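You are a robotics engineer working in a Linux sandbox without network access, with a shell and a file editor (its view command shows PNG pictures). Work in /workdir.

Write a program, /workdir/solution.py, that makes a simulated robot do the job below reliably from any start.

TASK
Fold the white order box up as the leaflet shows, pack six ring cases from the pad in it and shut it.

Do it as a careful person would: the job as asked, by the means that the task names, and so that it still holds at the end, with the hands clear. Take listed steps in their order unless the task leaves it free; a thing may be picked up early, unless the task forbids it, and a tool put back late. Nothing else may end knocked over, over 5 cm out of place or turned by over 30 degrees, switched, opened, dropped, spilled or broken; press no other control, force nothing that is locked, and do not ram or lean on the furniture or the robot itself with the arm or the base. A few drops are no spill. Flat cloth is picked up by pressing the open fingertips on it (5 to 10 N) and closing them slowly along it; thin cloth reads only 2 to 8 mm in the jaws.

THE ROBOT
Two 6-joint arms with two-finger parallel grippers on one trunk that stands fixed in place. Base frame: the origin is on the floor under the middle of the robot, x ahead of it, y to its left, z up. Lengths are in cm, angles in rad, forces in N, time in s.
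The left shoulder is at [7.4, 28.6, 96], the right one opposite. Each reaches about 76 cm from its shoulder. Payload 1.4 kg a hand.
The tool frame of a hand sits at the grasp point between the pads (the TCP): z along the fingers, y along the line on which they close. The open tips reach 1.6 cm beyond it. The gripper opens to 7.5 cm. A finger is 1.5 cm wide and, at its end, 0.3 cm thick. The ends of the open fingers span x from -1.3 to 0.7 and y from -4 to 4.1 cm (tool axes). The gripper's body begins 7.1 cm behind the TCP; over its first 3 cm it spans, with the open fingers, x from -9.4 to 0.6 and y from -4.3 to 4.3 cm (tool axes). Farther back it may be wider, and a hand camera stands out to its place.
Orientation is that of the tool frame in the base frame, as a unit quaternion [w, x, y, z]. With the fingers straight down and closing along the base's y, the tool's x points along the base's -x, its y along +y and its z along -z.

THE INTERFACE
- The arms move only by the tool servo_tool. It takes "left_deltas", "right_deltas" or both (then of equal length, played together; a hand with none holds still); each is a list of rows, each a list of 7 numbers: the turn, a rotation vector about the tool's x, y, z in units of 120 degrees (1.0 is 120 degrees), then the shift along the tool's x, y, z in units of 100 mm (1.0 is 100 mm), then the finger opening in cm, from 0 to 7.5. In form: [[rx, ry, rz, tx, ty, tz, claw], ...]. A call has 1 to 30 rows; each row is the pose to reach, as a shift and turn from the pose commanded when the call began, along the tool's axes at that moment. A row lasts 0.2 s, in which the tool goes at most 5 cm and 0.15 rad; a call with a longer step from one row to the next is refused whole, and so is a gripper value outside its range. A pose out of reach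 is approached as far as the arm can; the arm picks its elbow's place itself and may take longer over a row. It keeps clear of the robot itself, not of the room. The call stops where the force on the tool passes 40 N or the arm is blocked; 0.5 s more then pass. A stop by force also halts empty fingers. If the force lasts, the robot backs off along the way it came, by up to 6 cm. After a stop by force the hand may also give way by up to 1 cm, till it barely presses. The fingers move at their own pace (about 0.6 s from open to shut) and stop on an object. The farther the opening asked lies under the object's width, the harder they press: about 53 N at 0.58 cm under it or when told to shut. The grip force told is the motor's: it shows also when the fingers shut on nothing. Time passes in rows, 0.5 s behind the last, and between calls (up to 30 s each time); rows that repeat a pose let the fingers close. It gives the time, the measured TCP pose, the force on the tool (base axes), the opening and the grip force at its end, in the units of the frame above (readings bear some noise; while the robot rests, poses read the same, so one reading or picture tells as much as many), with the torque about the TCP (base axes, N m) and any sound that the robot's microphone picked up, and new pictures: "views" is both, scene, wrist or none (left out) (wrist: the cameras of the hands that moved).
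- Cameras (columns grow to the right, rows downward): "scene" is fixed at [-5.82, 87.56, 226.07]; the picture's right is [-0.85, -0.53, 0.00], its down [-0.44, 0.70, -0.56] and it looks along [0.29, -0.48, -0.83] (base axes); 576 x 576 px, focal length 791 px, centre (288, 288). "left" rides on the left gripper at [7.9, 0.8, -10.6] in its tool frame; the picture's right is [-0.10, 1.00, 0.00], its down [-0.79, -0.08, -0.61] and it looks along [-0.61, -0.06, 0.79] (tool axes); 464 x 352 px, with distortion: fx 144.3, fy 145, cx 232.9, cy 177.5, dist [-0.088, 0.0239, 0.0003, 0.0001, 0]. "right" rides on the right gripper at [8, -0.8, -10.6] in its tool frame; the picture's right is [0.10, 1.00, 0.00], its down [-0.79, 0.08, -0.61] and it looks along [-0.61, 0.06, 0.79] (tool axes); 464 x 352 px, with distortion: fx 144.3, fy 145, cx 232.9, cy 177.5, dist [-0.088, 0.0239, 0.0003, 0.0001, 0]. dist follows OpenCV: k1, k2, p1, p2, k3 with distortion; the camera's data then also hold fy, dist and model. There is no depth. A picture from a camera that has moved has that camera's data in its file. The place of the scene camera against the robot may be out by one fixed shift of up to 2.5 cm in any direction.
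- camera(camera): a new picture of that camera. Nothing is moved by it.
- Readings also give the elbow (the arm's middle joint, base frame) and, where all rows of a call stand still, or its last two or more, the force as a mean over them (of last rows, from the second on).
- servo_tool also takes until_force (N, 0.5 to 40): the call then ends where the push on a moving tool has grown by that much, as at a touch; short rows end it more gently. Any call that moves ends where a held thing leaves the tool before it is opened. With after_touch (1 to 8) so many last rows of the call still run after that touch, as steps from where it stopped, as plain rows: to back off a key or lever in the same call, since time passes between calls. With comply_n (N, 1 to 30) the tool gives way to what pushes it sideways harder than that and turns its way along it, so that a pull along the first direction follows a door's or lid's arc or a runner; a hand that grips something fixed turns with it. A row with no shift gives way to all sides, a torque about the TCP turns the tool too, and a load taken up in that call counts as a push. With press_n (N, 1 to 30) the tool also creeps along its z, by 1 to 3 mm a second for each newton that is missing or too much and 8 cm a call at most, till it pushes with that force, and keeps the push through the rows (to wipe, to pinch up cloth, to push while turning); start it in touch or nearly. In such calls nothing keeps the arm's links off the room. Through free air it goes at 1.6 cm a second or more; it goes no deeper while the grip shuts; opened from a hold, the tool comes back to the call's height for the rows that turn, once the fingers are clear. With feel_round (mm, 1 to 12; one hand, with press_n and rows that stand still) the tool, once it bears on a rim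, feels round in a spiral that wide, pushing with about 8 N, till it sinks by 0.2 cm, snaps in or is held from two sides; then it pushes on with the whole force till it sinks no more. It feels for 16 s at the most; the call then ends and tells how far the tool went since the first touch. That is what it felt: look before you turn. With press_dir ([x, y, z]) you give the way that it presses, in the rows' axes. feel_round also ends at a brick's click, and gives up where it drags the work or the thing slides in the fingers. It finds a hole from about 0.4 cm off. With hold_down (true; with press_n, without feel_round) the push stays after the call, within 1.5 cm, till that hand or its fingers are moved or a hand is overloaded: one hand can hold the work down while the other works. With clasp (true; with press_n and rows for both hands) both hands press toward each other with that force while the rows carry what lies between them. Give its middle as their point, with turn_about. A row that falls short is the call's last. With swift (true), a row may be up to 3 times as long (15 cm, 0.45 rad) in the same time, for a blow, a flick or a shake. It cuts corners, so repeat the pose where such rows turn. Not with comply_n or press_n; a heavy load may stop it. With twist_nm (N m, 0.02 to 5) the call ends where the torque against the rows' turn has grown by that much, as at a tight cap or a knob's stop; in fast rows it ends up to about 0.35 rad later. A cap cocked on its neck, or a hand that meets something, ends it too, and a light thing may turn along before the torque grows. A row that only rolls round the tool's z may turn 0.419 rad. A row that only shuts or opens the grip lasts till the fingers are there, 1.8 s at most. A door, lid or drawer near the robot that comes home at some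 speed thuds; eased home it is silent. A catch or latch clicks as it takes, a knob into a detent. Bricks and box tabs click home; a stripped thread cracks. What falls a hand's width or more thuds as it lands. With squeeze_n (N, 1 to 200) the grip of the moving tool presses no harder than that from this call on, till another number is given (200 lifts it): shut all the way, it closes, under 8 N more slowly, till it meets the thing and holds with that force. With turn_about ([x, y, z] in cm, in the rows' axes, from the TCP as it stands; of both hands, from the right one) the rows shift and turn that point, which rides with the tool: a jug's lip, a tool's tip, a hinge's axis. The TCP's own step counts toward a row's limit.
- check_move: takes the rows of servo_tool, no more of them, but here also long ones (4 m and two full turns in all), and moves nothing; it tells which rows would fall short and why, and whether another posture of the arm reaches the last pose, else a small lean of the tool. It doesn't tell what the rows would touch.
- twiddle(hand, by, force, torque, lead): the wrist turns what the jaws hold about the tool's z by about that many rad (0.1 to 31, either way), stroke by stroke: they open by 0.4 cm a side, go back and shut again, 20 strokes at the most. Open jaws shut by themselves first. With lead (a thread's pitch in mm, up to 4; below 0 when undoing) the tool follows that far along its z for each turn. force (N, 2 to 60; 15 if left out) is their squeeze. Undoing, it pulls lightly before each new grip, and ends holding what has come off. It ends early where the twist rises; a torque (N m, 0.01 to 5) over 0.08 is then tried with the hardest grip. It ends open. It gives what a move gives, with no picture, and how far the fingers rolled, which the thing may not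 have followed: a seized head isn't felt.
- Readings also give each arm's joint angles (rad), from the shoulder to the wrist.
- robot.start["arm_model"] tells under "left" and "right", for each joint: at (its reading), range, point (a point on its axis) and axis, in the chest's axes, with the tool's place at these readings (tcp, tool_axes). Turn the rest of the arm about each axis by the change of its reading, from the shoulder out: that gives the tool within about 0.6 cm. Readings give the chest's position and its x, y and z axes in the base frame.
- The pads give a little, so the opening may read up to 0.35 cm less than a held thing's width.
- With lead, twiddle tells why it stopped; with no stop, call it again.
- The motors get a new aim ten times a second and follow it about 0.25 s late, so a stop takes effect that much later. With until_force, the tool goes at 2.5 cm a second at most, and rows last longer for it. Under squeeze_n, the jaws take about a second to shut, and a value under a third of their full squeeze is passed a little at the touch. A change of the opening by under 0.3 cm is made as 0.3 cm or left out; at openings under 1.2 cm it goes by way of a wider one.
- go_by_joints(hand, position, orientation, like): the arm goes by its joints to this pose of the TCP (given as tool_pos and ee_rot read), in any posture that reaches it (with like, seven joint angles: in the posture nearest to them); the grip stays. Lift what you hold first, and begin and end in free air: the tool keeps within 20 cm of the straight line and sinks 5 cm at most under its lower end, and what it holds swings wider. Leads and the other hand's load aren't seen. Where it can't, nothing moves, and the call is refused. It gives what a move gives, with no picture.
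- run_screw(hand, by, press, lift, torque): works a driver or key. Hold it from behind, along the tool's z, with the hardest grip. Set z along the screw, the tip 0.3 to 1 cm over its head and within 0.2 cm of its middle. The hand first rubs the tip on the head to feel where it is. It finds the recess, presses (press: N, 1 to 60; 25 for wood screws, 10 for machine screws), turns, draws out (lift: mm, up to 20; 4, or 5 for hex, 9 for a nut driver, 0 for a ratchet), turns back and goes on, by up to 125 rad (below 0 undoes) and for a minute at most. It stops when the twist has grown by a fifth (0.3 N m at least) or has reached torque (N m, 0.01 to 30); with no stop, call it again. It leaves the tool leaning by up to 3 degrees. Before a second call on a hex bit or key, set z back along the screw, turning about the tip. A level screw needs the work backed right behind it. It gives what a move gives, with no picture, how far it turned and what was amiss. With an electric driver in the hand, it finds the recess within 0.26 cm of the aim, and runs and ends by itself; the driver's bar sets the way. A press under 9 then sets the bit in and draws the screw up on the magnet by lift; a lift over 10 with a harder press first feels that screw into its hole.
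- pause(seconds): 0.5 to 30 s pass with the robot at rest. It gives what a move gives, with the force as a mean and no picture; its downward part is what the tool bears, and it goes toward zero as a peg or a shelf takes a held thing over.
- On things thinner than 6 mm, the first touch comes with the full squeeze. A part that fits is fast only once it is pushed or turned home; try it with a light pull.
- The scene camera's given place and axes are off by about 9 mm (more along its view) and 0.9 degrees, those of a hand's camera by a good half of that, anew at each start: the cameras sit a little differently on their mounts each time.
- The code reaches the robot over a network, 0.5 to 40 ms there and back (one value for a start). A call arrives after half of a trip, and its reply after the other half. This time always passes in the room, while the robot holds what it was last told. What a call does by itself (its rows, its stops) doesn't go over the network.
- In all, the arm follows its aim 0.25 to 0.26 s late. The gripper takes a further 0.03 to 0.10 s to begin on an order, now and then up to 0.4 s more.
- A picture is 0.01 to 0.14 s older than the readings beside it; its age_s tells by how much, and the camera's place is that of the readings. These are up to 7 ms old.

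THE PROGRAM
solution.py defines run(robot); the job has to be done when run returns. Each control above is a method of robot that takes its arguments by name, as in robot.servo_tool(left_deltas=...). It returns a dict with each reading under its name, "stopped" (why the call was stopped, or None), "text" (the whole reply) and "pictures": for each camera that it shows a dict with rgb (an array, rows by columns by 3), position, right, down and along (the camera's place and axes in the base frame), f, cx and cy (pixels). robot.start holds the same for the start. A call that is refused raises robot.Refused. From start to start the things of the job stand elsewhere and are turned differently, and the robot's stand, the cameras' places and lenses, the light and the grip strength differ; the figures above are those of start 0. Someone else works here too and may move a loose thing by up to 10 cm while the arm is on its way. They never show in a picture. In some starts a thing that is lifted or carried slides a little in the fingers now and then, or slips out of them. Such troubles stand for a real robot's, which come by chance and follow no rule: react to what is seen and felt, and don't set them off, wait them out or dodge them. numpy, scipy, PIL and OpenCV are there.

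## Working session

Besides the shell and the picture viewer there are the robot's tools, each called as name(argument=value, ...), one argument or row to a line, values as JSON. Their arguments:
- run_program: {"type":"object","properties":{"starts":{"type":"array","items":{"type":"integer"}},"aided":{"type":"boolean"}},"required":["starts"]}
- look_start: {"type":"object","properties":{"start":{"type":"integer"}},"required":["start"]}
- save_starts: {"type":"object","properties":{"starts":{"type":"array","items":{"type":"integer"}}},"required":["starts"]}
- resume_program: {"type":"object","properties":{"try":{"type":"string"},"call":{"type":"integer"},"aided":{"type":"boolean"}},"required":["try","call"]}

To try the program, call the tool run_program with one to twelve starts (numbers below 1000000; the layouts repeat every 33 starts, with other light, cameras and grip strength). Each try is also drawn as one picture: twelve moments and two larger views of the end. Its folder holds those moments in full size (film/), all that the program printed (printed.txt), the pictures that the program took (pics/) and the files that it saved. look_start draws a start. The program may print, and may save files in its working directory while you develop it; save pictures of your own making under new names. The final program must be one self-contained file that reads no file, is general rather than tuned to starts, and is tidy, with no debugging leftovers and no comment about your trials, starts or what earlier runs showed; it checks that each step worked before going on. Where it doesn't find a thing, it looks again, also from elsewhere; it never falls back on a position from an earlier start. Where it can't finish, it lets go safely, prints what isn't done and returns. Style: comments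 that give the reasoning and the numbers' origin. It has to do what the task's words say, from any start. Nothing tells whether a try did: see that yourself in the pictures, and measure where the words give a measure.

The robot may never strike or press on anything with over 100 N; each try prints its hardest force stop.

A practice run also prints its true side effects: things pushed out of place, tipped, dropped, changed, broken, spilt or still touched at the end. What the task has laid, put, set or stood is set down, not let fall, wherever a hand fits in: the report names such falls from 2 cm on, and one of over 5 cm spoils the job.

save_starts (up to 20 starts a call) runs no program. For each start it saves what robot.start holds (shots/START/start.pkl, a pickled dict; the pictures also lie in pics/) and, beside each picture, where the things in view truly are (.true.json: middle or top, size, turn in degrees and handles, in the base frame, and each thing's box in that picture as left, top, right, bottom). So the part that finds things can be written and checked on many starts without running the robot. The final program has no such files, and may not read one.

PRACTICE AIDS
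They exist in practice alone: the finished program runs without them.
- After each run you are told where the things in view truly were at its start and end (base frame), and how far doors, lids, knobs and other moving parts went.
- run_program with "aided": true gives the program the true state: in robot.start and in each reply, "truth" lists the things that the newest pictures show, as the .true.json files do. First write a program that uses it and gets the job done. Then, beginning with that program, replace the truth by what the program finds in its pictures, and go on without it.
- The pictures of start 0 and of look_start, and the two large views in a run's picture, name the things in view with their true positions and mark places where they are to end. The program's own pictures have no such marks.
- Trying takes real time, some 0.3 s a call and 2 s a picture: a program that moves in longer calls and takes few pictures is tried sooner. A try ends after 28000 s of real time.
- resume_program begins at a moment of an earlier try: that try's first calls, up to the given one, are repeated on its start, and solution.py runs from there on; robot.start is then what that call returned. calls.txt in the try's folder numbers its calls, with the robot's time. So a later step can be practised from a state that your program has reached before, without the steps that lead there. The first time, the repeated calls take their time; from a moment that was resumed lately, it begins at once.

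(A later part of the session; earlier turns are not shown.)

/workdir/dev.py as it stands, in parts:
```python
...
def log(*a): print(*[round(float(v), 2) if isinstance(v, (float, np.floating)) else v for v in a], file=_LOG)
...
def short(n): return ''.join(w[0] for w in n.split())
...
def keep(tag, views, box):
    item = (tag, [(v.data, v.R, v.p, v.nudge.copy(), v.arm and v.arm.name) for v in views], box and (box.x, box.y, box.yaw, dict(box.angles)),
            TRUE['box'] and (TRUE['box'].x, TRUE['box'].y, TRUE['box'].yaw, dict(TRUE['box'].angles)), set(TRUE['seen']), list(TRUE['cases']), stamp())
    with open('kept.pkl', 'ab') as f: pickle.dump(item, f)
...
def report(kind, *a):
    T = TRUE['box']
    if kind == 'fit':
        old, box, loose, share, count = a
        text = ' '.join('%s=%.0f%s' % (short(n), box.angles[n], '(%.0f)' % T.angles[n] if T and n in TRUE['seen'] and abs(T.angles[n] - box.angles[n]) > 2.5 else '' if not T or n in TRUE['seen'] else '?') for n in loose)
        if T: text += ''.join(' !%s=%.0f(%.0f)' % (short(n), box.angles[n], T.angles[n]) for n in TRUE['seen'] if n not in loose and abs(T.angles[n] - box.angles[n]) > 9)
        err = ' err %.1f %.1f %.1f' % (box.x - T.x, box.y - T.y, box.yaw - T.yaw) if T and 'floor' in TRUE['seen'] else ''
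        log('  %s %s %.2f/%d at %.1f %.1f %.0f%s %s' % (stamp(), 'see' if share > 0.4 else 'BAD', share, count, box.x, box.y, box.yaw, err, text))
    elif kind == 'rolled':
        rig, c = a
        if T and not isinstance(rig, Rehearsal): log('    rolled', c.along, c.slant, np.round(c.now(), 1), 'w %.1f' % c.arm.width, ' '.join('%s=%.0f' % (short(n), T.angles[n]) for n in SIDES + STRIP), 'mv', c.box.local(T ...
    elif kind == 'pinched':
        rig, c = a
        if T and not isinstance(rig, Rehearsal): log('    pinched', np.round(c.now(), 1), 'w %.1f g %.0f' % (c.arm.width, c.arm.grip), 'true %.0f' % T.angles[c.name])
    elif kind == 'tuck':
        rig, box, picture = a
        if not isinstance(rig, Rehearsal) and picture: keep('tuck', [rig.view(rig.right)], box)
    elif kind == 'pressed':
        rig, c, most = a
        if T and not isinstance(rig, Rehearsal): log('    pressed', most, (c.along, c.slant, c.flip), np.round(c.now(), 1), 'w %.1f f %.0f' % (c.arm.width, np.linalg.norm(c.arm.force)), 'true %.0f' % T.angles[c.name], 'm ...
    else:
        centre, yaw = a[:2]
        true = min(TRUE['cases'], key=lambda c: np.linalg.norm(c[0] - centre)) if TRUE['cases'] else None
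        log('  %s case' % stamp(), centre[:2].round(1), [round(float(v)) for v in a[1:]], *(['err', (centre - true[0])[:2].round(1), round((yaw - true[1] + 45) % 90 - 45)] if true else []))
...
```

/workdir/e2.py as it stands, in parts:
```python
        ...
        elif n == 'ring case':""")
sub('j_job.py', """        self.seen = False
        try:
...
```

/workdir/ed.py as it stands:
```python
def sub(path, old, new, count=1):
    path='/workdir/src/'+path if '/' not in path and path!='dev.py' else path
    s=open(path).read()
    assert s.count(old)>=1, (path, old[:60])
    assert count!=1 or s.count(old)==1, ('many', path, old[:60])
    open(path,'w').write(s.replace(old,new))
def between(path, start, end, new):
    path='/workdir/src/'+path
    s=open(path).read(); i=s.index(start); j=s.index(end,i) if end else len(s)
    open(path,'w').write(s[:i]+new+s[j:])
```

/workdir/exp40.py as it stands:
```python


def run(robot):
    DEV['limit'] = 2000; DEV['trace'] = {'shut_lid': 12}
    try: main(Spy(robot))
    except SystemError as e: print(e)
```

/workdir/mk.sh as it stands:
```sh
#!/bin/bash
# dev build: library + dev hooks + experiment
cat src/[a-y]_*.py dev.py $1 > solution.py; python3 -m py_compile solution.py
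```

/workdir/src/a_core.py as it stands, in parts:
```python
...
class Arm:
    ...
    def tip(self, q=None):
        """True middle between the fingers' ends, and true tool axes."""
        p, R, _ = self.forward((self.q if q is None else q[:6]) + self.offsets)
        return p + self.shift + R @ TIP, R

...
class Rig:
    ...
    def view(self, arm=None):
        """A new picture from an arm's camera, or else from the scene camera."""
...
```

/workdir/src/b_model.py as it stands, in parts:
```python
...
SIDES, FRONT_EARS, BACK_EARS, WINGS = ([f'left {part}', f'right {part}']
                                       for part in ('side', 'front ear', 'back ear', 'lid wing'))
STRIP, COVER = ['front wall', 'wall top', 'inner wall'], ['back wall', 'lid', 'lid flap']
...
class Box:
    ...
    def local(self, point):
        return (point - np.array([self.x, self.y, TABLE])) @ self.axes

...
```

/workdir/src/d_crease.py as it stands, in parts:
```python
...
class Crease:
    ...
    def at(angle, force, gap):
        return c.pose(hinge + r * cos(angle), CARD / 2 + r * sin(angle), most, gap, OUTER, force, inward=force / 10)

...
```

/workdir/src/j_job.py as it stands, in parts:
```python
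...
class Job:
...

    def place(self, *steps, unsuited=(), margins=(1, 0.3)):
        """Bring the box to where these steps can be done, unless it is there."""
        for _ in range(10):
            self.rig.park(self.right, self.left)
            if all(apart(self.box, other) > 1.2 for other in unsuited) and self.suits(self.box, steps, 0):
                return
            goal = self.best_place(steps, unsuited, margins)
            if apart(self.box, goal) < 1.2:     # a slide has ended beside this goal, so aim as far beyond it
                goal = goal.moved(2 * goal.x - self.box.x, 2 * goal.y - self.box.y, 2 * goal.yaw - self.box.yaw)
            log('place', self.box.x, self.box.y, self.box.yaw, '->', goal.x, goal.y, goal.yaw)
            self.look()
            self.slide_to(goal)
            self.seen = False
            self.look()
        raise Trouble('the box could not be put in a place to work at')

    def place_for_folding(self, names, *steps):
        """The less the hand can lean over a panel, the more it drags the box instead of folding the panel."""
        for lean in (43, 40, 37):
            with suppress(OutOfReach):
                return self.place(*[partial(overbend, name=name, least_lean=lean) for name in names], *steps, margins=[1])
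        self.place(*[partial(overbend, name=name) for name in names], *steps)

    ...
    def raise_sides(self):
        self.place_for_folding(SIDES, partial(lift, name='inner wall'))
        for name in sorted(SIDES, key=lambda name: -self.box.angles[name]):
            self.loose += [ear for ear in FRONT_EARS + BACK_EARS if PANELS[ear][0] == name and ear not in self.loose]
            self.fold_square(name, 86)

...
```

```bash
cd /workdir && cat > e3.py <<'EOF'
from ed import sub, between
sub('j_job.py', "self.place_for_folding(SIDES, partial(lift, name='inner wall'))", "self.place_for_folding(SIDES)")
sub('j_job.py', "margins=(1, 0.3)):", "margins=(1, 0.4, 0)):")
EOF
python3 e3.py && ./mk.sh exp40.py && export OMP_NUM_THREADS=1 OPENBLAS_NUM_THREADS=1 && (timeout 560 python3 mock2.py 0 6 14 15 29 17 19 1 > tmp/m1.txt 2>&1 & timeout 560 python3 mock2.py 10 27 32 2 5 7 24 > tmp/m2.txt 2>&1; wait); cat tmp/m1.txt tmp/m2.txt | cut -c1-150
```

```text
0 e 35 cpu 52 t 758 checks 321 cannot 2 44 14 16|44 14 16|43 14 -8|43 14 8|40 11 -16|43 4 0
6 e 20 cpu 25 t 730 checks 154 cannot 1 41 26 0|41 26 0|40 27 8|40 13 -8
14 e 30 cpu 21 t 782 checks 176 cannot 2 41 30 8|41 30 8|40 30 0|41 20 0|41 18 -8|36 17 0
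15 e 30 cpu 22 t 733 checks 145 cannot 1 41 25 -8|41 25 -8|41 26 8|40 13 -8
29 e 35 cpu 34 t 809 checks 265 cannot 2 44 28 16|44 28 16|43 27 0|43 17 0|42 16 -16|40 17 -16|40 14 0
17 e 30 cpu 19 t 765 checks 152 cannot 1 41 14 8|41 14 8|41 14 0|41 14 0|40 11 -8|41 4 0
19 e 20 cpu 20 t 728 checks 156 cannot 1 41 21 0|41 21 0|44 21 0|40 11 -8
1 e 20 cpu 19 t 732 checks 155 cannot 1 41 23 0|41 23 0|42 23 8|40 11 -8
10 e 35 cpu 44 t 717 checks 289 cannot 1 43 23 0|40 12 -16|43 10 0
27 e 35 cpu 50 t 729 checks 325 cannot 1 44 20 16|44 20 16|43 21 0|40 11 -16|43 8 0
32 e 25 cpu 21 t 749 checks 156 cannot 2 41 28 0|41 28 0|41 27 8|41 20 0|40 17 -8
2 e 30 cpu 18 t 729 checks 141 cannot 2 41 20 0|41 20 8|40 11 -8
5 e 25 cpu 21 t 723 checks 149 cannot 1 41 23 0|41 23 0|41 22 8|40 11 -8
7 e 25 cpu 19 t 704 checks 149 cannot 1 41 14 0|40 11 -8|41 4 0
24 e 20 cpu 19 t 715 checks 147 cannot 1 41 21 0|41 21 0|41 20 8|40 11 -8
```

```bash
cd /workdir && cat > e4.py <<'EOF'
from ed import sub, between
sub('dev.py', "        if not isinstance(rig, Rehearsal) and picture: keep('tuck', [rig.view(rig.right)], box)", "        if T and not isinstance(rig, Rehearsal): log('    tuck', box.local(rig.left.tip()[0]).round(1), ' '.join('%s=%.0f' % (short(n), T.angles[n]) for n in COVER + WINGS), 'mv', box.local(T.at(0, 0))[:2].round(1))")
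EOF
python3 e4.py; sed -i "s/; DEV\['trace'\] = {'shut_lid': 12}//" exp40.py && cat exp40.py && ./mk.sh exp40.py
```

```text
def run(robot):
    DEV['limit'] = 2000
    try: main(Spy(robot))
    except SystemError as e: print(e)
```

run_program(
  starts=[134,137,146,147,151,153,154,156,159,162,163,164],
  aided=true,
)

```text
start 134: the program ran to its end; ended at 1261 s after 853 calls; force stops 3, the hardest at 40 N; side effects: none; picture: runs/103_start134/film.png
truly, at the start (base frame, cm): white order box middle [48.9, 20.7, 75.1], turned 40.0 degrees; ring case middle [42.4, -15.3, 76.9], turned 155.0 degrees; white order box inside top [48.8, 20.8, 75.3], turned 40.0 degrees; ring case middle [49.6, -18.9, 76.9], turned 159.0 degrees; ring case middle [53.3, -11.2, 76.9], turned 157.0 degrees; ring case middle [45.8, -26.5, 76.9], turned 151.0 degrees; ring case middle [46.1, -7.7, 76.9], turned 150.0 degrees; ring case middle [38.6, -23.0, 76.9], turned 158.0 degrees; pad middle [46.0, -17.1, 75.3], turned 154.0 degrees; white order box left side middle [39.2, 12.6, 75.1], turned to 0.0 degrees (shut 90.0, open 0.0); white order box left back ear middle [32.4, 20.7, 75.1], turned to 0.0 degrees (shut 90.0, open 0.0); white order box left front ear middle [46.1, 4.4, 75.1], turned to -0.0 degrees (shut 90.0, open 0.0); white order box left lid wing middle [26.5, 29.4, 75.1], turned to 0.0 degrees (shut 90.0, open 0.0); pink mould half middle [42.5, -45.0, 75.8], turned -84.0 degrees; white order box back wall middle [42.0, 28.8, 75.1], turned to -0.0 degrees (shut 90.0, open 0.0); white order box front wall middle [55.7, 12.6, 75.1], turned to -0.0 degrees (shut 90.0, open 0.0)
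truly, at the end (base frame, cm): white order box middle [36.4, 9.2, 75.1], turned -12.0 degrees; ring case middle [42.6, 11.2, 76.6], turned 171.0 degrees; white order box inside top [36.4, 9.3, 75.3], turned -12.0 degrees; ring case middle [36.9, 12.0, 76.6], turned 169.0 degrees; ring case middle [31.6, 13.2, 76.6], turned 168.0 degrees; ring case middle [41.1, 5.2, 76.6], turned 168.0 degrees; ring case middle [35.8, 6.3, 76.6], turned 169.0 degrees; ring case middle [30.4, 7.4, 76.6], turned 169.0 degrees; pink mould half middle [42.5, -45.0, 75.8], turned -84.0 degrees; white order box left back ear middle [30.7, 18.1, 77.6], turned to 95.4 degrees (shut 90.0, open 0.0); white order box back wall middle [38.1, 17.2, 77.6], turned to 88.2 degrees (shut 90.0, open 0.0); yellow mould half middle [55.5, -45.0, 75.8], turned -95.0 degrees; white order box left lid wing middle [27.0, 11.5, 78.0], turned to 89.5 degrees (shut 90.0, open 0.0); white order box right back ear middle [45.3, 15.2, 77.6], turned to 91.3 degrees (shut 90.0, open 0.0); white order box lid middle [36.5, 9.8, 79.9], turned to 93.1 degrees (shut 90.0, open 0.0); white order box left side middle [26.5, 11.3, 77.6], turned to 89.9 degrees (shut 90.0, open 0.0)
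truly, parts that move: white order box left side turns from 90 (shut) to 0 (open) degrees: 0 at the start, 0 to 146.3 on the way, 89.9 at the end; white order box left back ear turns from 90 (shut) to 0 (open) degrees: 0 at the start, -24 to 172 on the way, 95.4 at the end; white order box left front ear turns from 90 (shut) to 0 (open) degrees: -0 at the start, -23.7 to 165.3 on the way, 89.6 at the end; white order box left lid wing turns from 90 (shut) to 0 (open) degrees: 0 at the start, 0 to 155.4 on the way, 89.5 at the end; white order box back wall turns from 90 (shut) to 0 (open) degrees: -0 at the start, -1.4 to 91 on the way, 88.2 at the end; white order box front wall turns from 90 (shut) to 0 (open) degrees: -0 at the start, -0.7 to 90.6 on the way, 89.5 at the end; white order box lid turns from 90 (shut) to 0 (open) degrees: -0 at the start, -0.4 to 93.1 on the way, 93.1 at the end; white order box lid flap turns from 90 (shut) to 0 (open) degrees: 0 at the start, 0 to 128.4 on the way, 86.8 at the end

start 137: the program ran to its end; ended at 1152 s after 773 calls; force stops 0; side effects: none; picture: runs/103_start137/film.png
truly, at the start (base frame, cm): white order box middle [42.0, 21.0, 75.1], turned 7.0 degrees; ring case middle [41.9, -10.9, 76.9], turned 43.0 degrees; white order box inside top [42.0, 21.2, 75.3], turned 7.0 degrees; ring case middle [47.9, -16.9, 76.9], turned 51.0 degrees; ring case middle [53.5, -11.2, 76.9], turned 47.0 degrees; ring case middle [54.0, -22.8, 76.9], turned 49.0 degrees; ring case middle [59.6, -17.1, 76.9], turned 42.0 degrees; ring case middle [47.4, -5.2, 76.9], turned 50.0 degrees; white order box left front ear middle [30.8, 8.8, 75.1], turned to -0.0 degrees (shut 90.0, open 0.0);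 white order box left side middle [29.5, 19.5, 75.1], turned to 0.0 degrees (shut 90.0, open 0.0); white order box front wall middle [43.3, 10.5, 75.1], turned to -0.0 degrees (shut 90.0, open 0.0); white order box wall top middle [43.7, 7.7, 75.1], turned to 0.0 degrees (shut 90.0, open 0.0); white order box inner wall middle [44.0, 5.0, 75.1], turned to 0.0 degrees (shut 90.0, open 0.0); pink mould half middle [37.5, -40.0, 75.8], turned -84.0 degrees; white order box left back ear middle [28.2, 30.0, 75.1], turned to 0.0 degrees (shut 90.0, open 0.0); white order box back wall middle [40.7, 31.6, 75.1], turned to -0.0 degrees (shut 90.0, open 0.0)
truly, at the end (base frame, cm): white order box middle [34.7, 10.6, 75.1], turned -12.0 degrees; ring case middle [40.7, 10.9, 76.6], turned 78.0 degrees; white order box inside top [34.7, 10.8, 75.3], turned -12.0 degrees; ring case middle [35.2, 12.6, 76.6], turned 78.0 degrees; ring case middle [29.8, 13.3, 76.6], turned 77.0 degrees; ring case middle [40.0, 6.5, 76.6], turned 78.0 degrees; ring case middle [34.4, 7.2, 76.6], turned 78.0 degrees; ring case middle [28.7, 8.3, 76.6], turned 77.0 degrees; pink mould half middle [37.5, -40.0, 75.8], turned -84.0 degrees; white order box left back ear middle [29.1, 19.7, 77.6], turned to 92.7 degrees (shut 90.0, open 0.0); white order box back wall middle [36.4, 18.7, 77.6], turned to 87.9 degrees (shut 90.0, open 0.0); yellow mould half middle [50.5, -40.0, 75.8], turned -95.0 degrees; mould clamp middle [45.5, -55.0, 78.8], turned -90.0 degrees; white order box right back ear middle [43.6, 16.5, 77.6], turned to 92.4 degrees (shut 90.0, open 0.0); white order box left lid wing middle [25.4, 13.0, 78.0], turned to 92.3 degrees (shut 90.0, open 0.0); white order box lid middle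 [34.8, 11.3, 79.9], turned to 93.5 degrees (shut 90.0, open 0.0)
truly, parts that move: white order box left front ear turns from 90 (shut) to 0 (open) degrees: -0 at the start, -13.7 to 168.4 on the way, 89.6 at the end; white order box left side turns from 90 (shut) to 0 (open) degrees: 0 at the start, 0 to 142.8 on the way, 89.7 at the end; white order box front wall turns from 90 (shut) to 0 (open) degrees: -0 at the start, -0.7 to 90.6 on the way, 89.5 at the end; white order box wall top turns from 90 (shut) to 0 (open) degrees: 0 at the start, -0.4 to 81.3 on the way, 79.4 at the end; white order box inner wall turns from 90 (shut) to 0 (open) degrees: 0 at the start, 0 to 131.2 on the way, 99.6 at the end; white order box left back ear turns from 90 (shut) to 0 (open) degrees: 0 at the start, -14 to 172 on the way, 92.7 at the end; white order box back wall turns from 90 (shut) to 0 (open) degrees: -0 at the start, -0.7 to 90.8 on the way, 87.9 at the end; white order box left lid wing turns from 90 (shut) to 0 (open) degrees: 0 at the start, 0 to 161.2 on the way, 92.3 at the end

start 146: the program ran to its end; ended at 1308 s after 904 calls; force stops 1, the hardest at 40 N; side effects: none; picture: runs/103_start146/film.png
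truly, at the start (base frame, cm): white order box middle [47.5, 34.2, 75.1], turned -14.0 degrees; ring case middle [53.7, -14.9, 76.9], turned 54.0 degrees; white order box inside top [47.6, 34.4, 75.3], turned -14.0 degrees; ring case middle [52.1, -3.3, 76.9], turned 52.0 degrees; ring case middle [40.4, -4.2, 76.9], turned 48.0 degrees; ring case middle [58.7, -8.6, 76.9], turned 47.0 degrees; ring case middle [47.0, -9.5, 76.9], turned 56.0 degrees; ring case middle [45.5, 2.0, 76.9], turned 55.0 degrees; white order box left front ear middle [32.7, 26.9, 75.1], turned to -0.0 degrees (shut 90.0, open 0.0); white order box inner wall middle [43.6, 18.6, 75.1], turned to -0.0 degrees (shut 90.0, open 0.0); white order box wall top middle [44.3, 21.2, 75.1], turned to -0.0 degrees (shut 90.0, open 0.0); white order box front wall middle [44.9, 23.9, 75.1], turned to -0.0 degrees (shut 90.0, open 0.0); pink mould half middle [42.5, -35.0, 75.8], turned -84.0 degrees; white order box left side middle [35.3, 37.3, 75.1], turned to 0.0 degrees (shut 90.0, open 0.0); locating pin middle [38.0, -63.5, 76.6], turned -90.0 degrees; mould clamp middle [50.5, -50.0, 78.8], turned -90.0 degrees
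truly, at the end (base frame, cm): white order box middle [37.9, 16.0, 75.1], turned 0.0 degrees; ring case middle [43.8, 17.4, 76.6], turned 89.0 degrees; white order box inside top [37.9, 16.2, 75.3], turned 0.0 degrees; ring case middle [37.9, 18.5, 76.6], turned 89.0 degrees; ring case middle [32.5, 18.5, 76.6], turned 89.0 degrees; ring case middle [43.6, 12.8, 76.6], turned 89.0 degrees; ring case middle [37.9, 13.3, 76.6], turned 89.0 degrees; ring case middle [32.4, 13.1, 76.6], turned 89.0 degrees; white order box left back ear middle [30.5, 23.8, 77.6], turned to 92.9 degrees (shut 90.0, open 0.0); pink mould half middle [42.5, -35.0, 75.8], turned -84.0 degrees; white order box back wall middle [38.0, 24.3, 77.6], turned to 88.0 degrees (shut 90.0, open 0.0); white order box right back ear middle [45.4, 23.7, 77.6], turned to 92.9 degrees (shut 90.0, open 0.0); white order box lid middle [37.9, 16.7, 79.8], turned to 93.8 degrees (shut 90.0, open 0.0); white order box left lid wing middle [28.2, 16.5, 77.9], turned to 89.0 degrees (shut 90.0, open 0.0); white order box left side middle [27.7, 16.1, 77.6], turned to 89.7 degrees (shut 90.0, open 0.0); mould clamp middle [50.5, -50.0, 78.8], turned -90.0 degrees
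truly, parts that move: white order box left front ear turns from 90 (shut) to 0 (open) degrees: -0 at the start, -22.8 to 165.5 on the way, 89.6 at the end; white order box inner wall turns from 90 (shut) to 0 (open) degrees: -0 at the start, -0 to 129.3 on the way, 99.2 at the end; white order box wall top turns from 90 (shut) to 0 (open) degrees: -0 at the start, -0.8 to 81.7 on the way, 79.8 at the end; white order box front wall turns from 90 (shut) to 0 (open) degrees: -0 at the start, -1 to 90.6 on the way, 89.5 at the end; white order box left side turns from 90 (shut) to 0 (open) degrees: 0 at the start, 0 to 146.5 on the way, 89.7 at the end; white order box left back ear turns from 90 (shut) to 0 (open) degrees: 0 at the start, -23 to 172 on the way, 92.9 at the end; white order box back wall turns from 90 (shut) to 0 (open) degrees: -0 at the start, -0.9 to 91 on the way, 88 at the end; white order box left lid wing turns from 90 (shut) to 0 (open) degrees: 0 at the start, 0 to 156.6 on the way, 89 at the end

start 147: the program ran to its end; ended at 1160 s after 816 calls; force stops 2, the hardest at 40 N; side effects: none; picture: runs/103_start147/film.png
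truly, at the start (base frame, cm): white order box middle [47.4, 26.8, 75.1], turned 7.0 degrees; ring case middle [42.7, -13.6, 76.9], turned 145.0 degrees; white order box inside top [47.4, 27.0, 75.3], turned 7.0 degrees; ring case middle [48.1, -7.0, 76.9], turned 142.0 degrees; ring case middle [54.3, -12.1, 76.9], turned 146.0 degrees; ring case middle [48.9, -18.6, 76.9], turned 138.0 degrees; ring case middle [59.7, -5.5, 76.9], turned 144.0 degrees; ring case middle [53.5, -0.4, 76.9], turned 137.0 degrees; white order box left front ear middle [36.3, 14.6, 75.1], turned to -0.0 degrees (shut 90.0, open 0.0); white order box left side middle [34.9, 25.2, 75.1], turned to 0.0 degrees (shut 90.0, open 0.0); white order box wall top middle [49.1, 13.5, 75.1], turned to 0.0 degrees (shut 90.0, open 0.0); white order box front wall middle [48.8, 16.3, 75.1], turned to -0.0 degrees (shut 90.0, open 0.0); white order box inner wall middle [49.5, 10.8, 75.1], turned to 0.0 degrees (shut 90.0, open 0.0); spacer middle [42.2, -59.5, 76.7], turned -90.0 degrees; pink mould half middle [42.5, -30.0, 75.8], turned -84.0 degrees; mould clamp middle [50.5, -45.0, 78.8], turned -90.0 degrees
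truly, at the end (base frame, cm): white order box middle [36.1, 10.9, 75.1], turned -12.0 degrees; ring case middle [42.1, 11.4, 76.6], turned 169.0 degrees; white order box inside top [36.1, 11.0, 75.3], turned -12.0 degrees; ring case middle [36.7, 12.5, 76.6], turned 168.0 degrees; ring case middle [31.3, 13.6, 76.6], turned 169.0 degrees; ring case middle [41.1, 6.5, 76.6], turned 168.0 degrees; ring case middle [35.5, 7.3, 76.6], turned 168.0 degrees; ring case middle [30.1, 8.4, 76.6], turned 168.0 degrees; pink mould half middle [42.5, -30.0, 75.8], turned -84.0 degrees; white order box left back ear middle [30.5, 20.0, 77.6], turned to 92.4 degrees (shut 90.0, open 0.0); white order box back wall middle [37.9, 18.9, 77.6], turned to 87.8 degrees (shut 90.0, open 0.0); mould clamp middle [50.5, -45.0, 78.8], turned -90.0 degrees; spacer middle [42.2, -59.5, 76.7], turned -90.0 degrees; white order box left lid wing middle [26.7, 13.3, 78.1], turned to 89.3 degrees (shut 90.0, open 0.0); locating pin middle [38.0, -62.5, 76.6], turned -90.0 degrees; white order box lid middle [36.3, 11.5, 79.9], turned to 92.9 degrees (shut 90.0, open 0.0)
truly, parts that move: white order box left front ear turns from 90 (shut) to 0 (open) degrees: -0 at the start, -13 to 159.3 on the way, 89.6 at the end; white order box left side turns from 90 (shut) to 0 (open) degrees: 0 at the start, 0 to 142.5 on the way, 89.8 at the end; white order box wall top turns from 90 (shut) to 0 (open) degrees: 0 at the start, -0.5 to 81.4 on the way, 79.4 at the end; white order box front wall turns from 90 (shut) to 0 (open) degrees: -0 at the start, -0.3 to 90.6 on the way, 89.5 at the end; white order box inner wall turns from 90 (shut) to 0 (open) degrees: 0 at the start, -0.1 to 123.5 on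 the way, 99.6 at the end; white order box left back ear turns from 90 (shut) to 0 (open) degrees: 0 at the start, -13.2 to 172 on the way, 92.4 at the end; white order box left lid wing turns from 90 (shut) to 0 (open) degrees: 0 at the start, 0 to 157 on the way, 89.3 at the end; white order box back wall turns from 90 (shut) to 0 (open) degrees: -0 at the start, -0.7 to 90.9 on the way, 87.8 at the end

start 151: the program ran to its end; ended at 1495 s after 1015 calls; force stops 1, the hardest at 40 N; side effects: none; picture: runs/103_start151/film.png
truly, at the start (base frame, cm): white order box middle [38.9, 27.6, 75.1], turned -16.0 degrees; ring case middle [42.6, -25.0, 76.9], turned 162.0 degrees; white order box inside top [38.9, 27.7, 75.3], turned -16.0 degrees; ring case middle [39.4, -6.5, 76.9], turned 161.0 degrees; ring case middle [44.9, -16.8, 76.9], turned 170.0 degrees; ring case middle [34.9, -22.9, 76.9], turned 169.0 degrees; ring case middle [37.2, -14.7, 76.9], turned 166.0 degrees; ring case middle [47.1, -8.6, 76.9], turned 168.0 degrees; white order box inner wall middle [34.3, 12.1, 75.1], turned to 0.0 degrees (shut 90.0, open 0.0); white order box wall top middle [35.1, 14.7, 75.1], turned to -0.0 degrees (shut 90.0, open 0.0); white order box front wall middle [35.9, 17.4, 75.1], turned to -0.0 degrees (shut 90.0, open 0.0); white order box left front ear middle [23.8, 20.8, 75.1], turned to -0.0 degrees (shut 90.0, open 0.0); white order box right front ear middle [47.9, 13.7, 75.1], turned to -0.0 degrees (shut 90.0, open 0.0); pad middle [41.0, -15.7, 75.3], turned 165.0 degrees; pink mould half middle [32.5, -40.0, 75.8], turned -84.0 degrees; white order box left side middle [26.8, 31.1, 75.1], turned to 0.0 degrees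 (shut 90.0, open 0.0)
truly, at the end (base frame, cm): white order box middle [33.9, 16.9, 75.1], turned -17.0 degrees; ring case middle [40.0, 18.6, 76.6], turned 163.0 degrees; white order box inside top [33.9, 17.1, 75.3], turned -17.0 degrees; ring case middle [34.5, 20.2, 76.6], turned 164.0 degrees; ring case middle [29.3, 21.7, 76.6], turned 163.0 degrees; ring case middle [38.1, 11.7, 76.6], turned 160.0 degrees; ring case middle [32.6, 13.9, 76.6], turned 161.0 degrees; ring case middle [27.1, 15.4, 76.6], turned 163.0 degrees; white order box lid flap middle [40.3, 37.8, 91.3], turned to 35.6 degrees (shut 90.0, open 0.0); white order box left lid wing middle [29.2, 35.0, 84.5], turned to 88.6 degrees (shut 90.0, open 0.0); white order box lid middle [38.9, 33.5, 83.1], turned to 31.6 degrees (shut 90.0, open 0.0); pink mould half middle [32.5, -40.0, 75.8], turned -84.0 degrees; white order box right lid wing middle [47.8, 29.4, 84.5], turned to 89.6 degrees (shut 90.0, open 0.0); white order box left back ear middle [29.0, 26.4, 77.6], turned to 93.4 degrees (shut 90.0, open 0.0); white order box back wall middle [36.9, 26.9, 76.1], turned to 21.8 degrees (shut 90.0, open 0.0); yellow mould half middle [45.5, -40.0, 75.8], turned -95.0 degrees
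truly, parts that move: white order box inner wall turns from 90 (shut) to 0 (open) degrees: 0 at the start, 0 to 128.6 on the way, 101.2 at the end; white order box wall top turns from 90 (shut) to 0 (open) degrees: -0 at the start, -0.5 to 80.6 on the way, 77.8 at the end; white order box front wall turns from 90 (shut) to 0 (open) degrees: -0 at the start, -1 to 90.6 on the way, 89.6 at the end; white order box left front ear turns from 90 (shut) to 0 (open) degrees: -0 at the start, -15.8 to 167 on the way, 89.6 at the end; white order box right front ear turns from 90 (shut) to 0 (open) degrees: -0 at the start, -7.6 to 165.1 on the way, 89.6 at the end; white order box left side turns from 90 (shut) to 0 (open) degrees: 0 at the start, 0 to 143.5 on the way, 89 at the end; white order box left back ear turns from 90 (shut) to 0 (open) degrees: 0 at the start, -16.1 to 171.7 on the way, 93.4 at the end; white order box back wall turns from 90 (shut) to 0 (open) degrees: -0 at the start, -0.6 to 90.8 on the way, 21.8 at the end
Setback in shutting the lid: the box is not to be seen.
Setback in shutting the lid: the box is not to be seen.
Setback in shutting the lid: the box is not to be seen.
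Not done: shutting the lid.

start 153: the program ran to its end; ended at 1081 s after 766 calls; force stops 1, the hardest at 40 N; side effects: none; picture: runs/103_start153/film.png
truly, at the start (base frame, cm): white order box middle [45.3, 12.1, 75.1], turned 25.0 degrees; ring case middle [46.0, -19.0, 76.9], turned -90.0 degrees; white order box inside top [45.2, 12.3, 75.3], turned 25.0 degrees; ring case middle [54.5, -19.5, 76.9], turned -88.0 degrees; ring case middle [62.9, -20.0, 76.9], turned -96.0 degrees; ring case middle [62.5, -28.0, 76.9], turned -89.0 degrees; ring case middle [54.0, -27.5, 76.9], turned -92.0 degrees; ring case middle [45.5, -27.0, 76.9], turned -97.0 degrees; locating pin middle [38.0, -68.5, 76.6], turned -90.0 degrees; white order box left side middle [33.9, 6.8, 75.1], turned to 0.0 degrees (shut 90.0, open 0.0); locating pin middle [38.0, -72.5, 76.6], turned -90.0 degrees; spacer middle [42.2, -69.5, 76.7], turned -90.0 degrees; white order box left front ear middle [38.4, -2.9, 75.1], turned to -0.0 degrees (shut 90.0, open 0.0); white order box left back ear middle [29.4, 16.4, 75.1], turned to 0.0 degrees (shut 90.0, open 0.0); brass core middle [38.3, -76.5, 77.2], turned -90.0 degrees; thumb nut middle [46.7, -69.5, 77.0], turned -90.0 degrees
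truly, at the end (base frame, cm): white order box middle [39.7, 4.3, 75.1], turned -1.0 degrees; ring case middle [45.1, 7.3, 76.6], turned -91.0 degrees; white order box inside top [39.7, 4.5, 75.3], turned -1.0 degrees; ring case middle [39.8, 7.6, 76.6], turned -90.0 degrees; ring case middle [34.3, 7.6, 76.6], turned -90.0 degrees; ring case middle [45.2, 1.3, 76.6], turned -91.0 degrees; ring case middle [39.9, 1.4, 76.6], turned -90.0 degrees; ring case middle [34.1, 1.4, 76.6], turned -91.0 degrees; pink mould half middle [42.5, -40.0, 75.8], turned -84.0 degrees; yellow mould half middle [55.5, -40.0, 75.8], turned -95.0 degrees; white order box left back ear middle [32.4, 12.3, 77.6], turned to 89.6 degrees (shut 90.0, open 0.0); mould clamp middle [50.5, -55.0, 78.8], turned -90.0 degrees; white order box back wall middle [39.8, 12.6, 77.6], turned to 87.6 degrees (shut 90.0, open 0.0); pad middle [54.2, -23.5, 75.3], turned -93.0 degrees; white order box right back ear middle [47.2, 12.1, 77.6], turned to 89.8 degrees (shut 90.0, open 0.0); locating pin middle [38.0, -68.5, 76.6], turned -90.0 degrees
truly, parts that move: white order box left side turns from 90 (shut) to 0 (open) degrees: 0 at the start, 0 to 143.5 on the way, 89.8 at the end; white order box left front ear turns from 90 (shut) to 0 (open) degrees: -0 at the start, -15.7 to 162.8 on the way, 89.6 at the end; white order box left back ear turns from 90 (shut) to 0 (open) degrees: 0 at the start, -16 to 172 on the way, 89.6 at the end; white order box lid flap turns from 90 (shut) to 0 (open) degrees: 0 at the start, 0 to 128.1 on the way, 84.9 at the end; white order box lid turns from 90 (shut) to 0 (open) degrees: -0 at the start, -0.7 to 94.9 on the way, 94.9 at the end; white order box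 left lid wing turns from 90 (shut) to 0 (open) degrees: 0 at the start, 0 to 154.4 on the way, 88.2 at the end; white order box right lid wing turns from 90 (shut) to 0 (open) degrees: 0 at the start, 0 to 144.4 on the way, 87.9 at the end; white order box back wall turns from 90 (shut) to 0 (open) degrees: -0 at the start, -0.9 to 90.7 on the way, 87.6 at the end

start 154: the program ran to its end; ended at 1993 s after 1319 calls; force stops 3, the hardest at 40 N; side effects: none; picture: runs/103_start154/film.png
truly, at the start (base frame, cm): white order box middle [36.9, 17.6, 75.1], turned -1.0 degrees; ring case middle [42.2, -13.1, 76.9], turned 60.0 degrees; white order box inside top [36.9, 17.8, 75.3], turned -1.0 degrees; ring case middle [49.5, -17.5, 76.9], turned 55.0 degrees; ring case middle [30.8, -15.6, 76.9], turned 56.0 degrees; ring case middle [34.9, -8.8, 76.9], turned 63.0 degrees; ring case middle [38.1, -20.0, 76.9], turned 64.0 degrees; ring case middle [45.4, -24.4, 76.9], turned 62.0 degrees; white order box front wall middle [36.7, 7.0, 75.1], turned to -0.0 degrees (shut 90.0, open 0.0); white order box wall top middle [36.6, 4.2, 75.1], turned to 0.0 degrees (shut 90.0, open 0.0); white order box left front ear middle [24.1, 7.2, 75.1], turned to -0.0 degrees (shut 90.0, open 0.0); white order box inner wall middle [36.5, 1.5, 75.1], turned to 0.0 degrees (shut 90.0, open 0.0); white order box left side middle [24.3, 17.9, 75.1], turned to 0.0 degrees (shut 90.0, open 0.0); pad middle [40.1, -16.6, 75.3], turned 59.0 degrees; white order box right front ear middle [49.3, 6.6, 75.1], turned to -0.0 degrees (shut 90.0, open 0.0); white order box back wall middle [37.2, 28.3, 75.1], turned to -0.0 degrees (shut 90.0, open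 0.0)
truly, at the end (base frame, cm): white order box middle [29.4, 15.1, 75.1], turned -11.0 degrees; ring case middle [35.6, 17.5, 76.6], turned -10.0 degrees; white order box inside top [29.5, 15.2, 75.3], turned -11.0 degrees; ring case middle [30.2, 18.4, 76.6], turned 81.0 degrees; ring case middle [25.3, 19.1, 76.6], turned 80.0 degrees; ring case middle [34.8, 10.7, 76.6], turned 79.0 degrees; ring case middle [29.4, 11.6, 76.6], turned -11.0 degrees; ring case middle [24.2, 12.6, 76.6], turned -11.0 degrees; white order box lid flap middle [30.4, 20.5, 94.8], turned to 44.9 degrees (shut 90.0, open 0.0); white order box lid middle [31.1, 24.2, 86.4], turned to 53.1 degrees (shut 90.0, open 0.0); white order box left lid wing middle [21.2, 24.1, 86.2], turned to 90.0 degrees (shut 90.0, open 0.0); pink mould half middle [32.5, -40.0, 75.8], turned -84.0 degrees; white order box right lid wing middle [40.4, 20.5, 86.2], turned to 87.7 degrees (shut 90.0, open 0.0); white order box back wall middle [31.2, 24.6, 77.1], turned to 51.6 degrees (shut 90.0, open 0.0); white order box left back ear middle [23.6, 24.1, 77.6], turned to 89.2 degrees (shut 90.0, open 0.0); yellow mould half middle [45.5, -40.0, 75.8], turned -95.0 degrees
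truly, parts that move: white order box front wall turns from 90 (shut) to 0 (open) degrees: -0 at the start, -0.8 to 90.6 on the way, 89.6 at the end; white order box wall top turns from 90 (shut) to 0 (open) degrees: 0 at the start, -0.6 to 79.7 on the way, 76.8 at the end; white order box left front ear turns from 90 (shut) to 0 (open) degrees: -0 at the start, -13.2 to 167.9 on the way, 89.6 at the end; white order box inner wall turns from 90 (shut) to 0 (open) degrees: 0 at the start, 0 to 130.8 on the way, 102.1 at the end; white order box left side turns from 90 (shut) to 0 (open) degrees: 0 at the start, 0 to 142.5 on the way, 89.3 at the end; white order box right front ear turns from 90 (shut) to 0 (open) degrees: -0 at the start, -12.1 to 162.8 on the way, 89.6 at the end; white order box back wall turns from 90 (shut) to 0 (open) degrees: -0 at the start, -0.8 to 90.7 on the way, 51.6 at the end; white order box left lid wing turns from 90 (shut) to 0 (open) degrees: 0 at the start, 0 to 159.1 on the way, 90 at the end
Setback in shutting the lid: the box is not to be seen.
Setback in shutting the lid: the box is not to be seen.
Setback in shutting the lid: the box is not to be seen.
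Not done: shutting the lid.

start 156: the program ran to its end; ended at 1326 s after 875 calls; force stops 2, the hardest at 40 N; side effects: none; picture: runs/103_start156/film.png
truly, at the start (base frame, cm): white order box middle [32.6, 19.7, 75.1], turned 18.0 degrees; ring case middle [51.3, -23.0, 76.9], turned -172.0 degrees; white order box inside top [32.5, 19.9, 75.3], turned 18.0 degrees; ring case middle [40.2, -7.8, 76.9], turned -173.0 degrees; ring case middle [43.5, -24.5, 76.9], turned -165.0 degrees; ring case middle [41.9, -16.2, 76.9], turned -168.0 degrees; ring case middle [48.1, -6.3, 76.9], turned -166.0 degrees; ring case middle [49.7, -14.6, 76.9], turned -164.0 degrees; white order box front wall middle [35.9, 9.6, 75.1], turned to -0.0 degrees (shut 90.0, open 0.0); white order box wall top middle [36.7, 7.0, 75.1], turned to 0.0 degrees (shut 90.0, open 0.0); white order box left front ear middle [23.9, 5.6, 75.1], turned to -0.0 degrees (shut 90.0, open 0.0); white order box left side middle [20.6, 15.8, 75.1], turned to 0.0 degrees (shut 90.0, open 0.0); white order box inner wall middle [37.6, 4.4, 75.1], turned to 0.0 degrees (shut 90.0, open 0.0); pink mould half middle [32.5, -35.0, 75.8], turned -84.0 degrees; locating pin middle [28.0, -63.5, 76.6], turned -90.0 degrees; mould clamp middle [40.5, -50.0, 78.8], turned -90.0 degrees
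truly, at the end (base frame, cm): white order box middle [31.8, 14.9, 75.1], turned -13.0 degrees; ring case middle [38.1, 16.8, 76.6], turned 167.0 degrees; white order box inside top [31.8, 15.1, 75.3], turned -13.0 degrees; ring case middle [32.6, 18.0, 76.6], turned 167.0 degrees; ring case middle [27.2, 19.4, 76.6], turned 167.0 degrees; ring case middle [36.7, 10.6, 76.6], turned 166.0 degrees; ring case middle [31.3, 11.7, 76.6], turned 167.0 degrees; ring case middle [25.9, 13.1, 76.6], turned 167.0 degrees; white order box lid flap middle [33.3, 21.3, 95.3], turned to 33.5 degrees (shut 90.0, open 0.0); white order box lid middle [34.0, 24.3, 86.4], turned to 52.2 degrees (shut 90.0, open 0.0); white order box left lid wing middle [24.1, 24.7, 86.3], turned to 90.2 degrees (shut 90.0, open 0.0); pink mould half middle [32.5, -35.0, 75.8], turned -84.0 degrees; white order box right lid wing middle [43.1, 20.2, 86.3], turned to 87.7 degrees (shut 90.0, open 0.0); white order box left back ear middle [26.4, 24.3, 77.6], turned to 89.0 degrees (shut 90.0, open 0.0); white order box back wall middle [34.0, 24.4, 77.1], turned to 50.4 degrees (shut 90.0, open 0.0); mould clamp middle [40.5, -50.0, 78.8], turned -90.0 degrees
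truly, parts that move: white order box front wall turns from 90 (shut) to 0 (open) degrees: -0 at the start, -0.5 to 90.6 on the way, 89.5 at the end; white order box wall top turns from 90 (shut) to 0 (open) degrees: 0 at the start, -0.5 to 81.2 on the way, 79 at the end; white order box left front ear turns from 90 (shut) to 0 (open) degrees: -0 at the start, -15.5 to 172 on the way, 89.6 at the end; white order box left side turns from 90 (shut) to 0 (open) degrees: 0 at the start, 0 to 143.5 on the way, 89.1 at the end; white order box inner wall turns from 90 (shut) to 0 (open) degrees: 0 at the start, 0 to 127 on the way, 100 at the end; white order box lid turns from 90 (shut) to 0 (open) degrees: -0 at the start, -0.5 to 87.6 on the way, 52.2 at the end; white order box right lid wing turns from 90 (shut) to 0 (open) degrees: 0 at the start, 0 to 143.5 on the way, 87.7 at the end; white order box back wall turns from 90 (shut) to 0 (open) degrees: -0 at the start, -0.7 to 90.9 on the way, 50.4 at the end

start 159: the program ran to its end; ended at 1836 s after 1168 calls; force stops 0; side effects: none; picture: runs/103_start159/film.png
truly, at the start (base frame, cm): white order box middle [48.9, 23.2, 75.1], turned -17.0 degrees; ring case middle [51.5, -18.9, 76.9], turned 52.0 degrees; white order box inside top [49.0, 23.4, 75.3], turned -17.0 degrees; ring case middle [63.1, -18.9, 76.9], turned 43.0 degrees; ring case middle [56.9, -13.1, 76.9], turned 48.0 degrees; ring case middle [45.3, -13.1, 76.9], turned 44.0 degrees; ring case middle [57.6, -24.8, 76.9], turned 50.0 degrees; ring case middle [50.7, -7.3, 76.9], turned 51.0 degrees; white order box left front ear middle [33.7, 16.8, 75.1], turned to -0.0 degrees (shut 90.0, open 0.0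); white order box inner wall middle [44.1, 7.8, 75.1], turned to 0.0 degrees (shut 90.0, open 0.0); white order box wall top middle [44.9, 10.4, 75.1], turned to 0.0 degrees (shut 90.0, open 0.0); white order box front wall middle [45.7, 13.1, 75.1], turned to -0.0 degrees (shut 90.0, open 0.0); white order box left side middle [36.9, 27.0, 75.1], turned to 0.0 degrees (shut 90.0, open 0.0); locating pin middle [43.0, -63.5, 76.6], turned -90.0 degrees; locating pin middle [43.0, -67.5, 76.6], turned -90.0 degrees; spacer middle [47.2, -64.5, 76.7], turned -90.0 degrees
truly, at the end (base frame, cm): white order box middle [40.4, 25.4, 75.1], turned -12.0 degrees; ring case middle [51.4, -18.9, 76.9], turned 52.0 degrees; white order box inside top [40.4, 25.5, 75.3], turned -12.0 degrees; ring case middle [63.1, -18.9, 76.9], turned 43.0 degrees; ring case middle [56.9, -13.1, 76.9], turned 48.0 degrees; ring case middle [45.3, -13.1, 76.9], turned 44.0 degrees; ring case middle [57.6, -24.8, 76.9], turned 50.0 degrees; ring case middle [48.7, -9.0, 76.9], turned 69.0 degrees; white order box left back ear middle [34.5, 34.4, 77.9], turned to 95.0 degrees (shut 90.0, open 0.0); white order box left side middle [30.2, 27.6, 77.6], turned to 83.6 degrees (shut 90.0, open 0.0); white order box left lid wing middle [33.5, 48.4, 75.2], turned to 0.0 degrees (shut 90.0, open 0.0); white order box back wall middle [42.7, 35.7, 75.2], turned to 0.1 degrees (shut 90.0, open 0.0); white order box lid middle [44.8, 45.6, 75.2], turned to -0.1 degrees (shut 90.0, open 0.0); white order box left front ear middle [31.4, 19.4, 77.9], turned to 91.5 degrees (shut 90.0, open 0.0); pink mould half middle [47.5, -35.0, 75.8], turned -84.0 degrees; white order box right back ear middle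 [50.5, 30.9, 78.5], turned to 94.7 degrees (shut 90.0, open 0.0)
truly, parts that move: white order box left front ear turns from 90 (shut) to 0 (open) degrees: -0 at the start, -14.5 to 168.3 on the way, 91.5 at the end; white order box inner wall turns from 90 (shut) to 0 (open) degrees: 0 at the start, 0 to 46.5 on the way, 37.8 at the end; white order box wall top turns from 90 (shut) to 0 (open) degrees: 0 at the start, -1.6 to 1.1 on the way, -1.6 at the end; white order box front wall turns from 90 (shut) to 0 (open) degrees: -0 at the start, -0.6 to 40.6 on the way, 14.5 at the end; white order box left side turns from 90 (shut) to 0 (open) degrees: 0 at the start, 0 to 143 on the way, 83.6 at the end; white order box left back ear turns from 90 (shut) to 0 (open) degrees: 0 at the start, -14.7 to 172 on the way, 95 at the end; white order box left lid wing turns from 90 (shut) to 0 (open) degrees: 0 at the start, 0 to 0.1 on the way, 0 at the end; white order box back wall turns from 90 (shut) to 0 (open) degrees: -0 at the start, -0.6 to 0.4 on the way, 0.1 at the end
Setback in locking the front wall: the front wall does not lock.
Setback in locking the front wall: the front wall does not lock.
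Setback in locking the front wall: the front wall does not lock.
Not done: locking the front wall, creasing the lid, raising the back wall, packing, shutting the lid.

start 162: the program ran to its end; ended at 1163 s after 798 calls; force stops 1, the hardest at 40 N; side effects: none; picture: runs/103_start162/film.png
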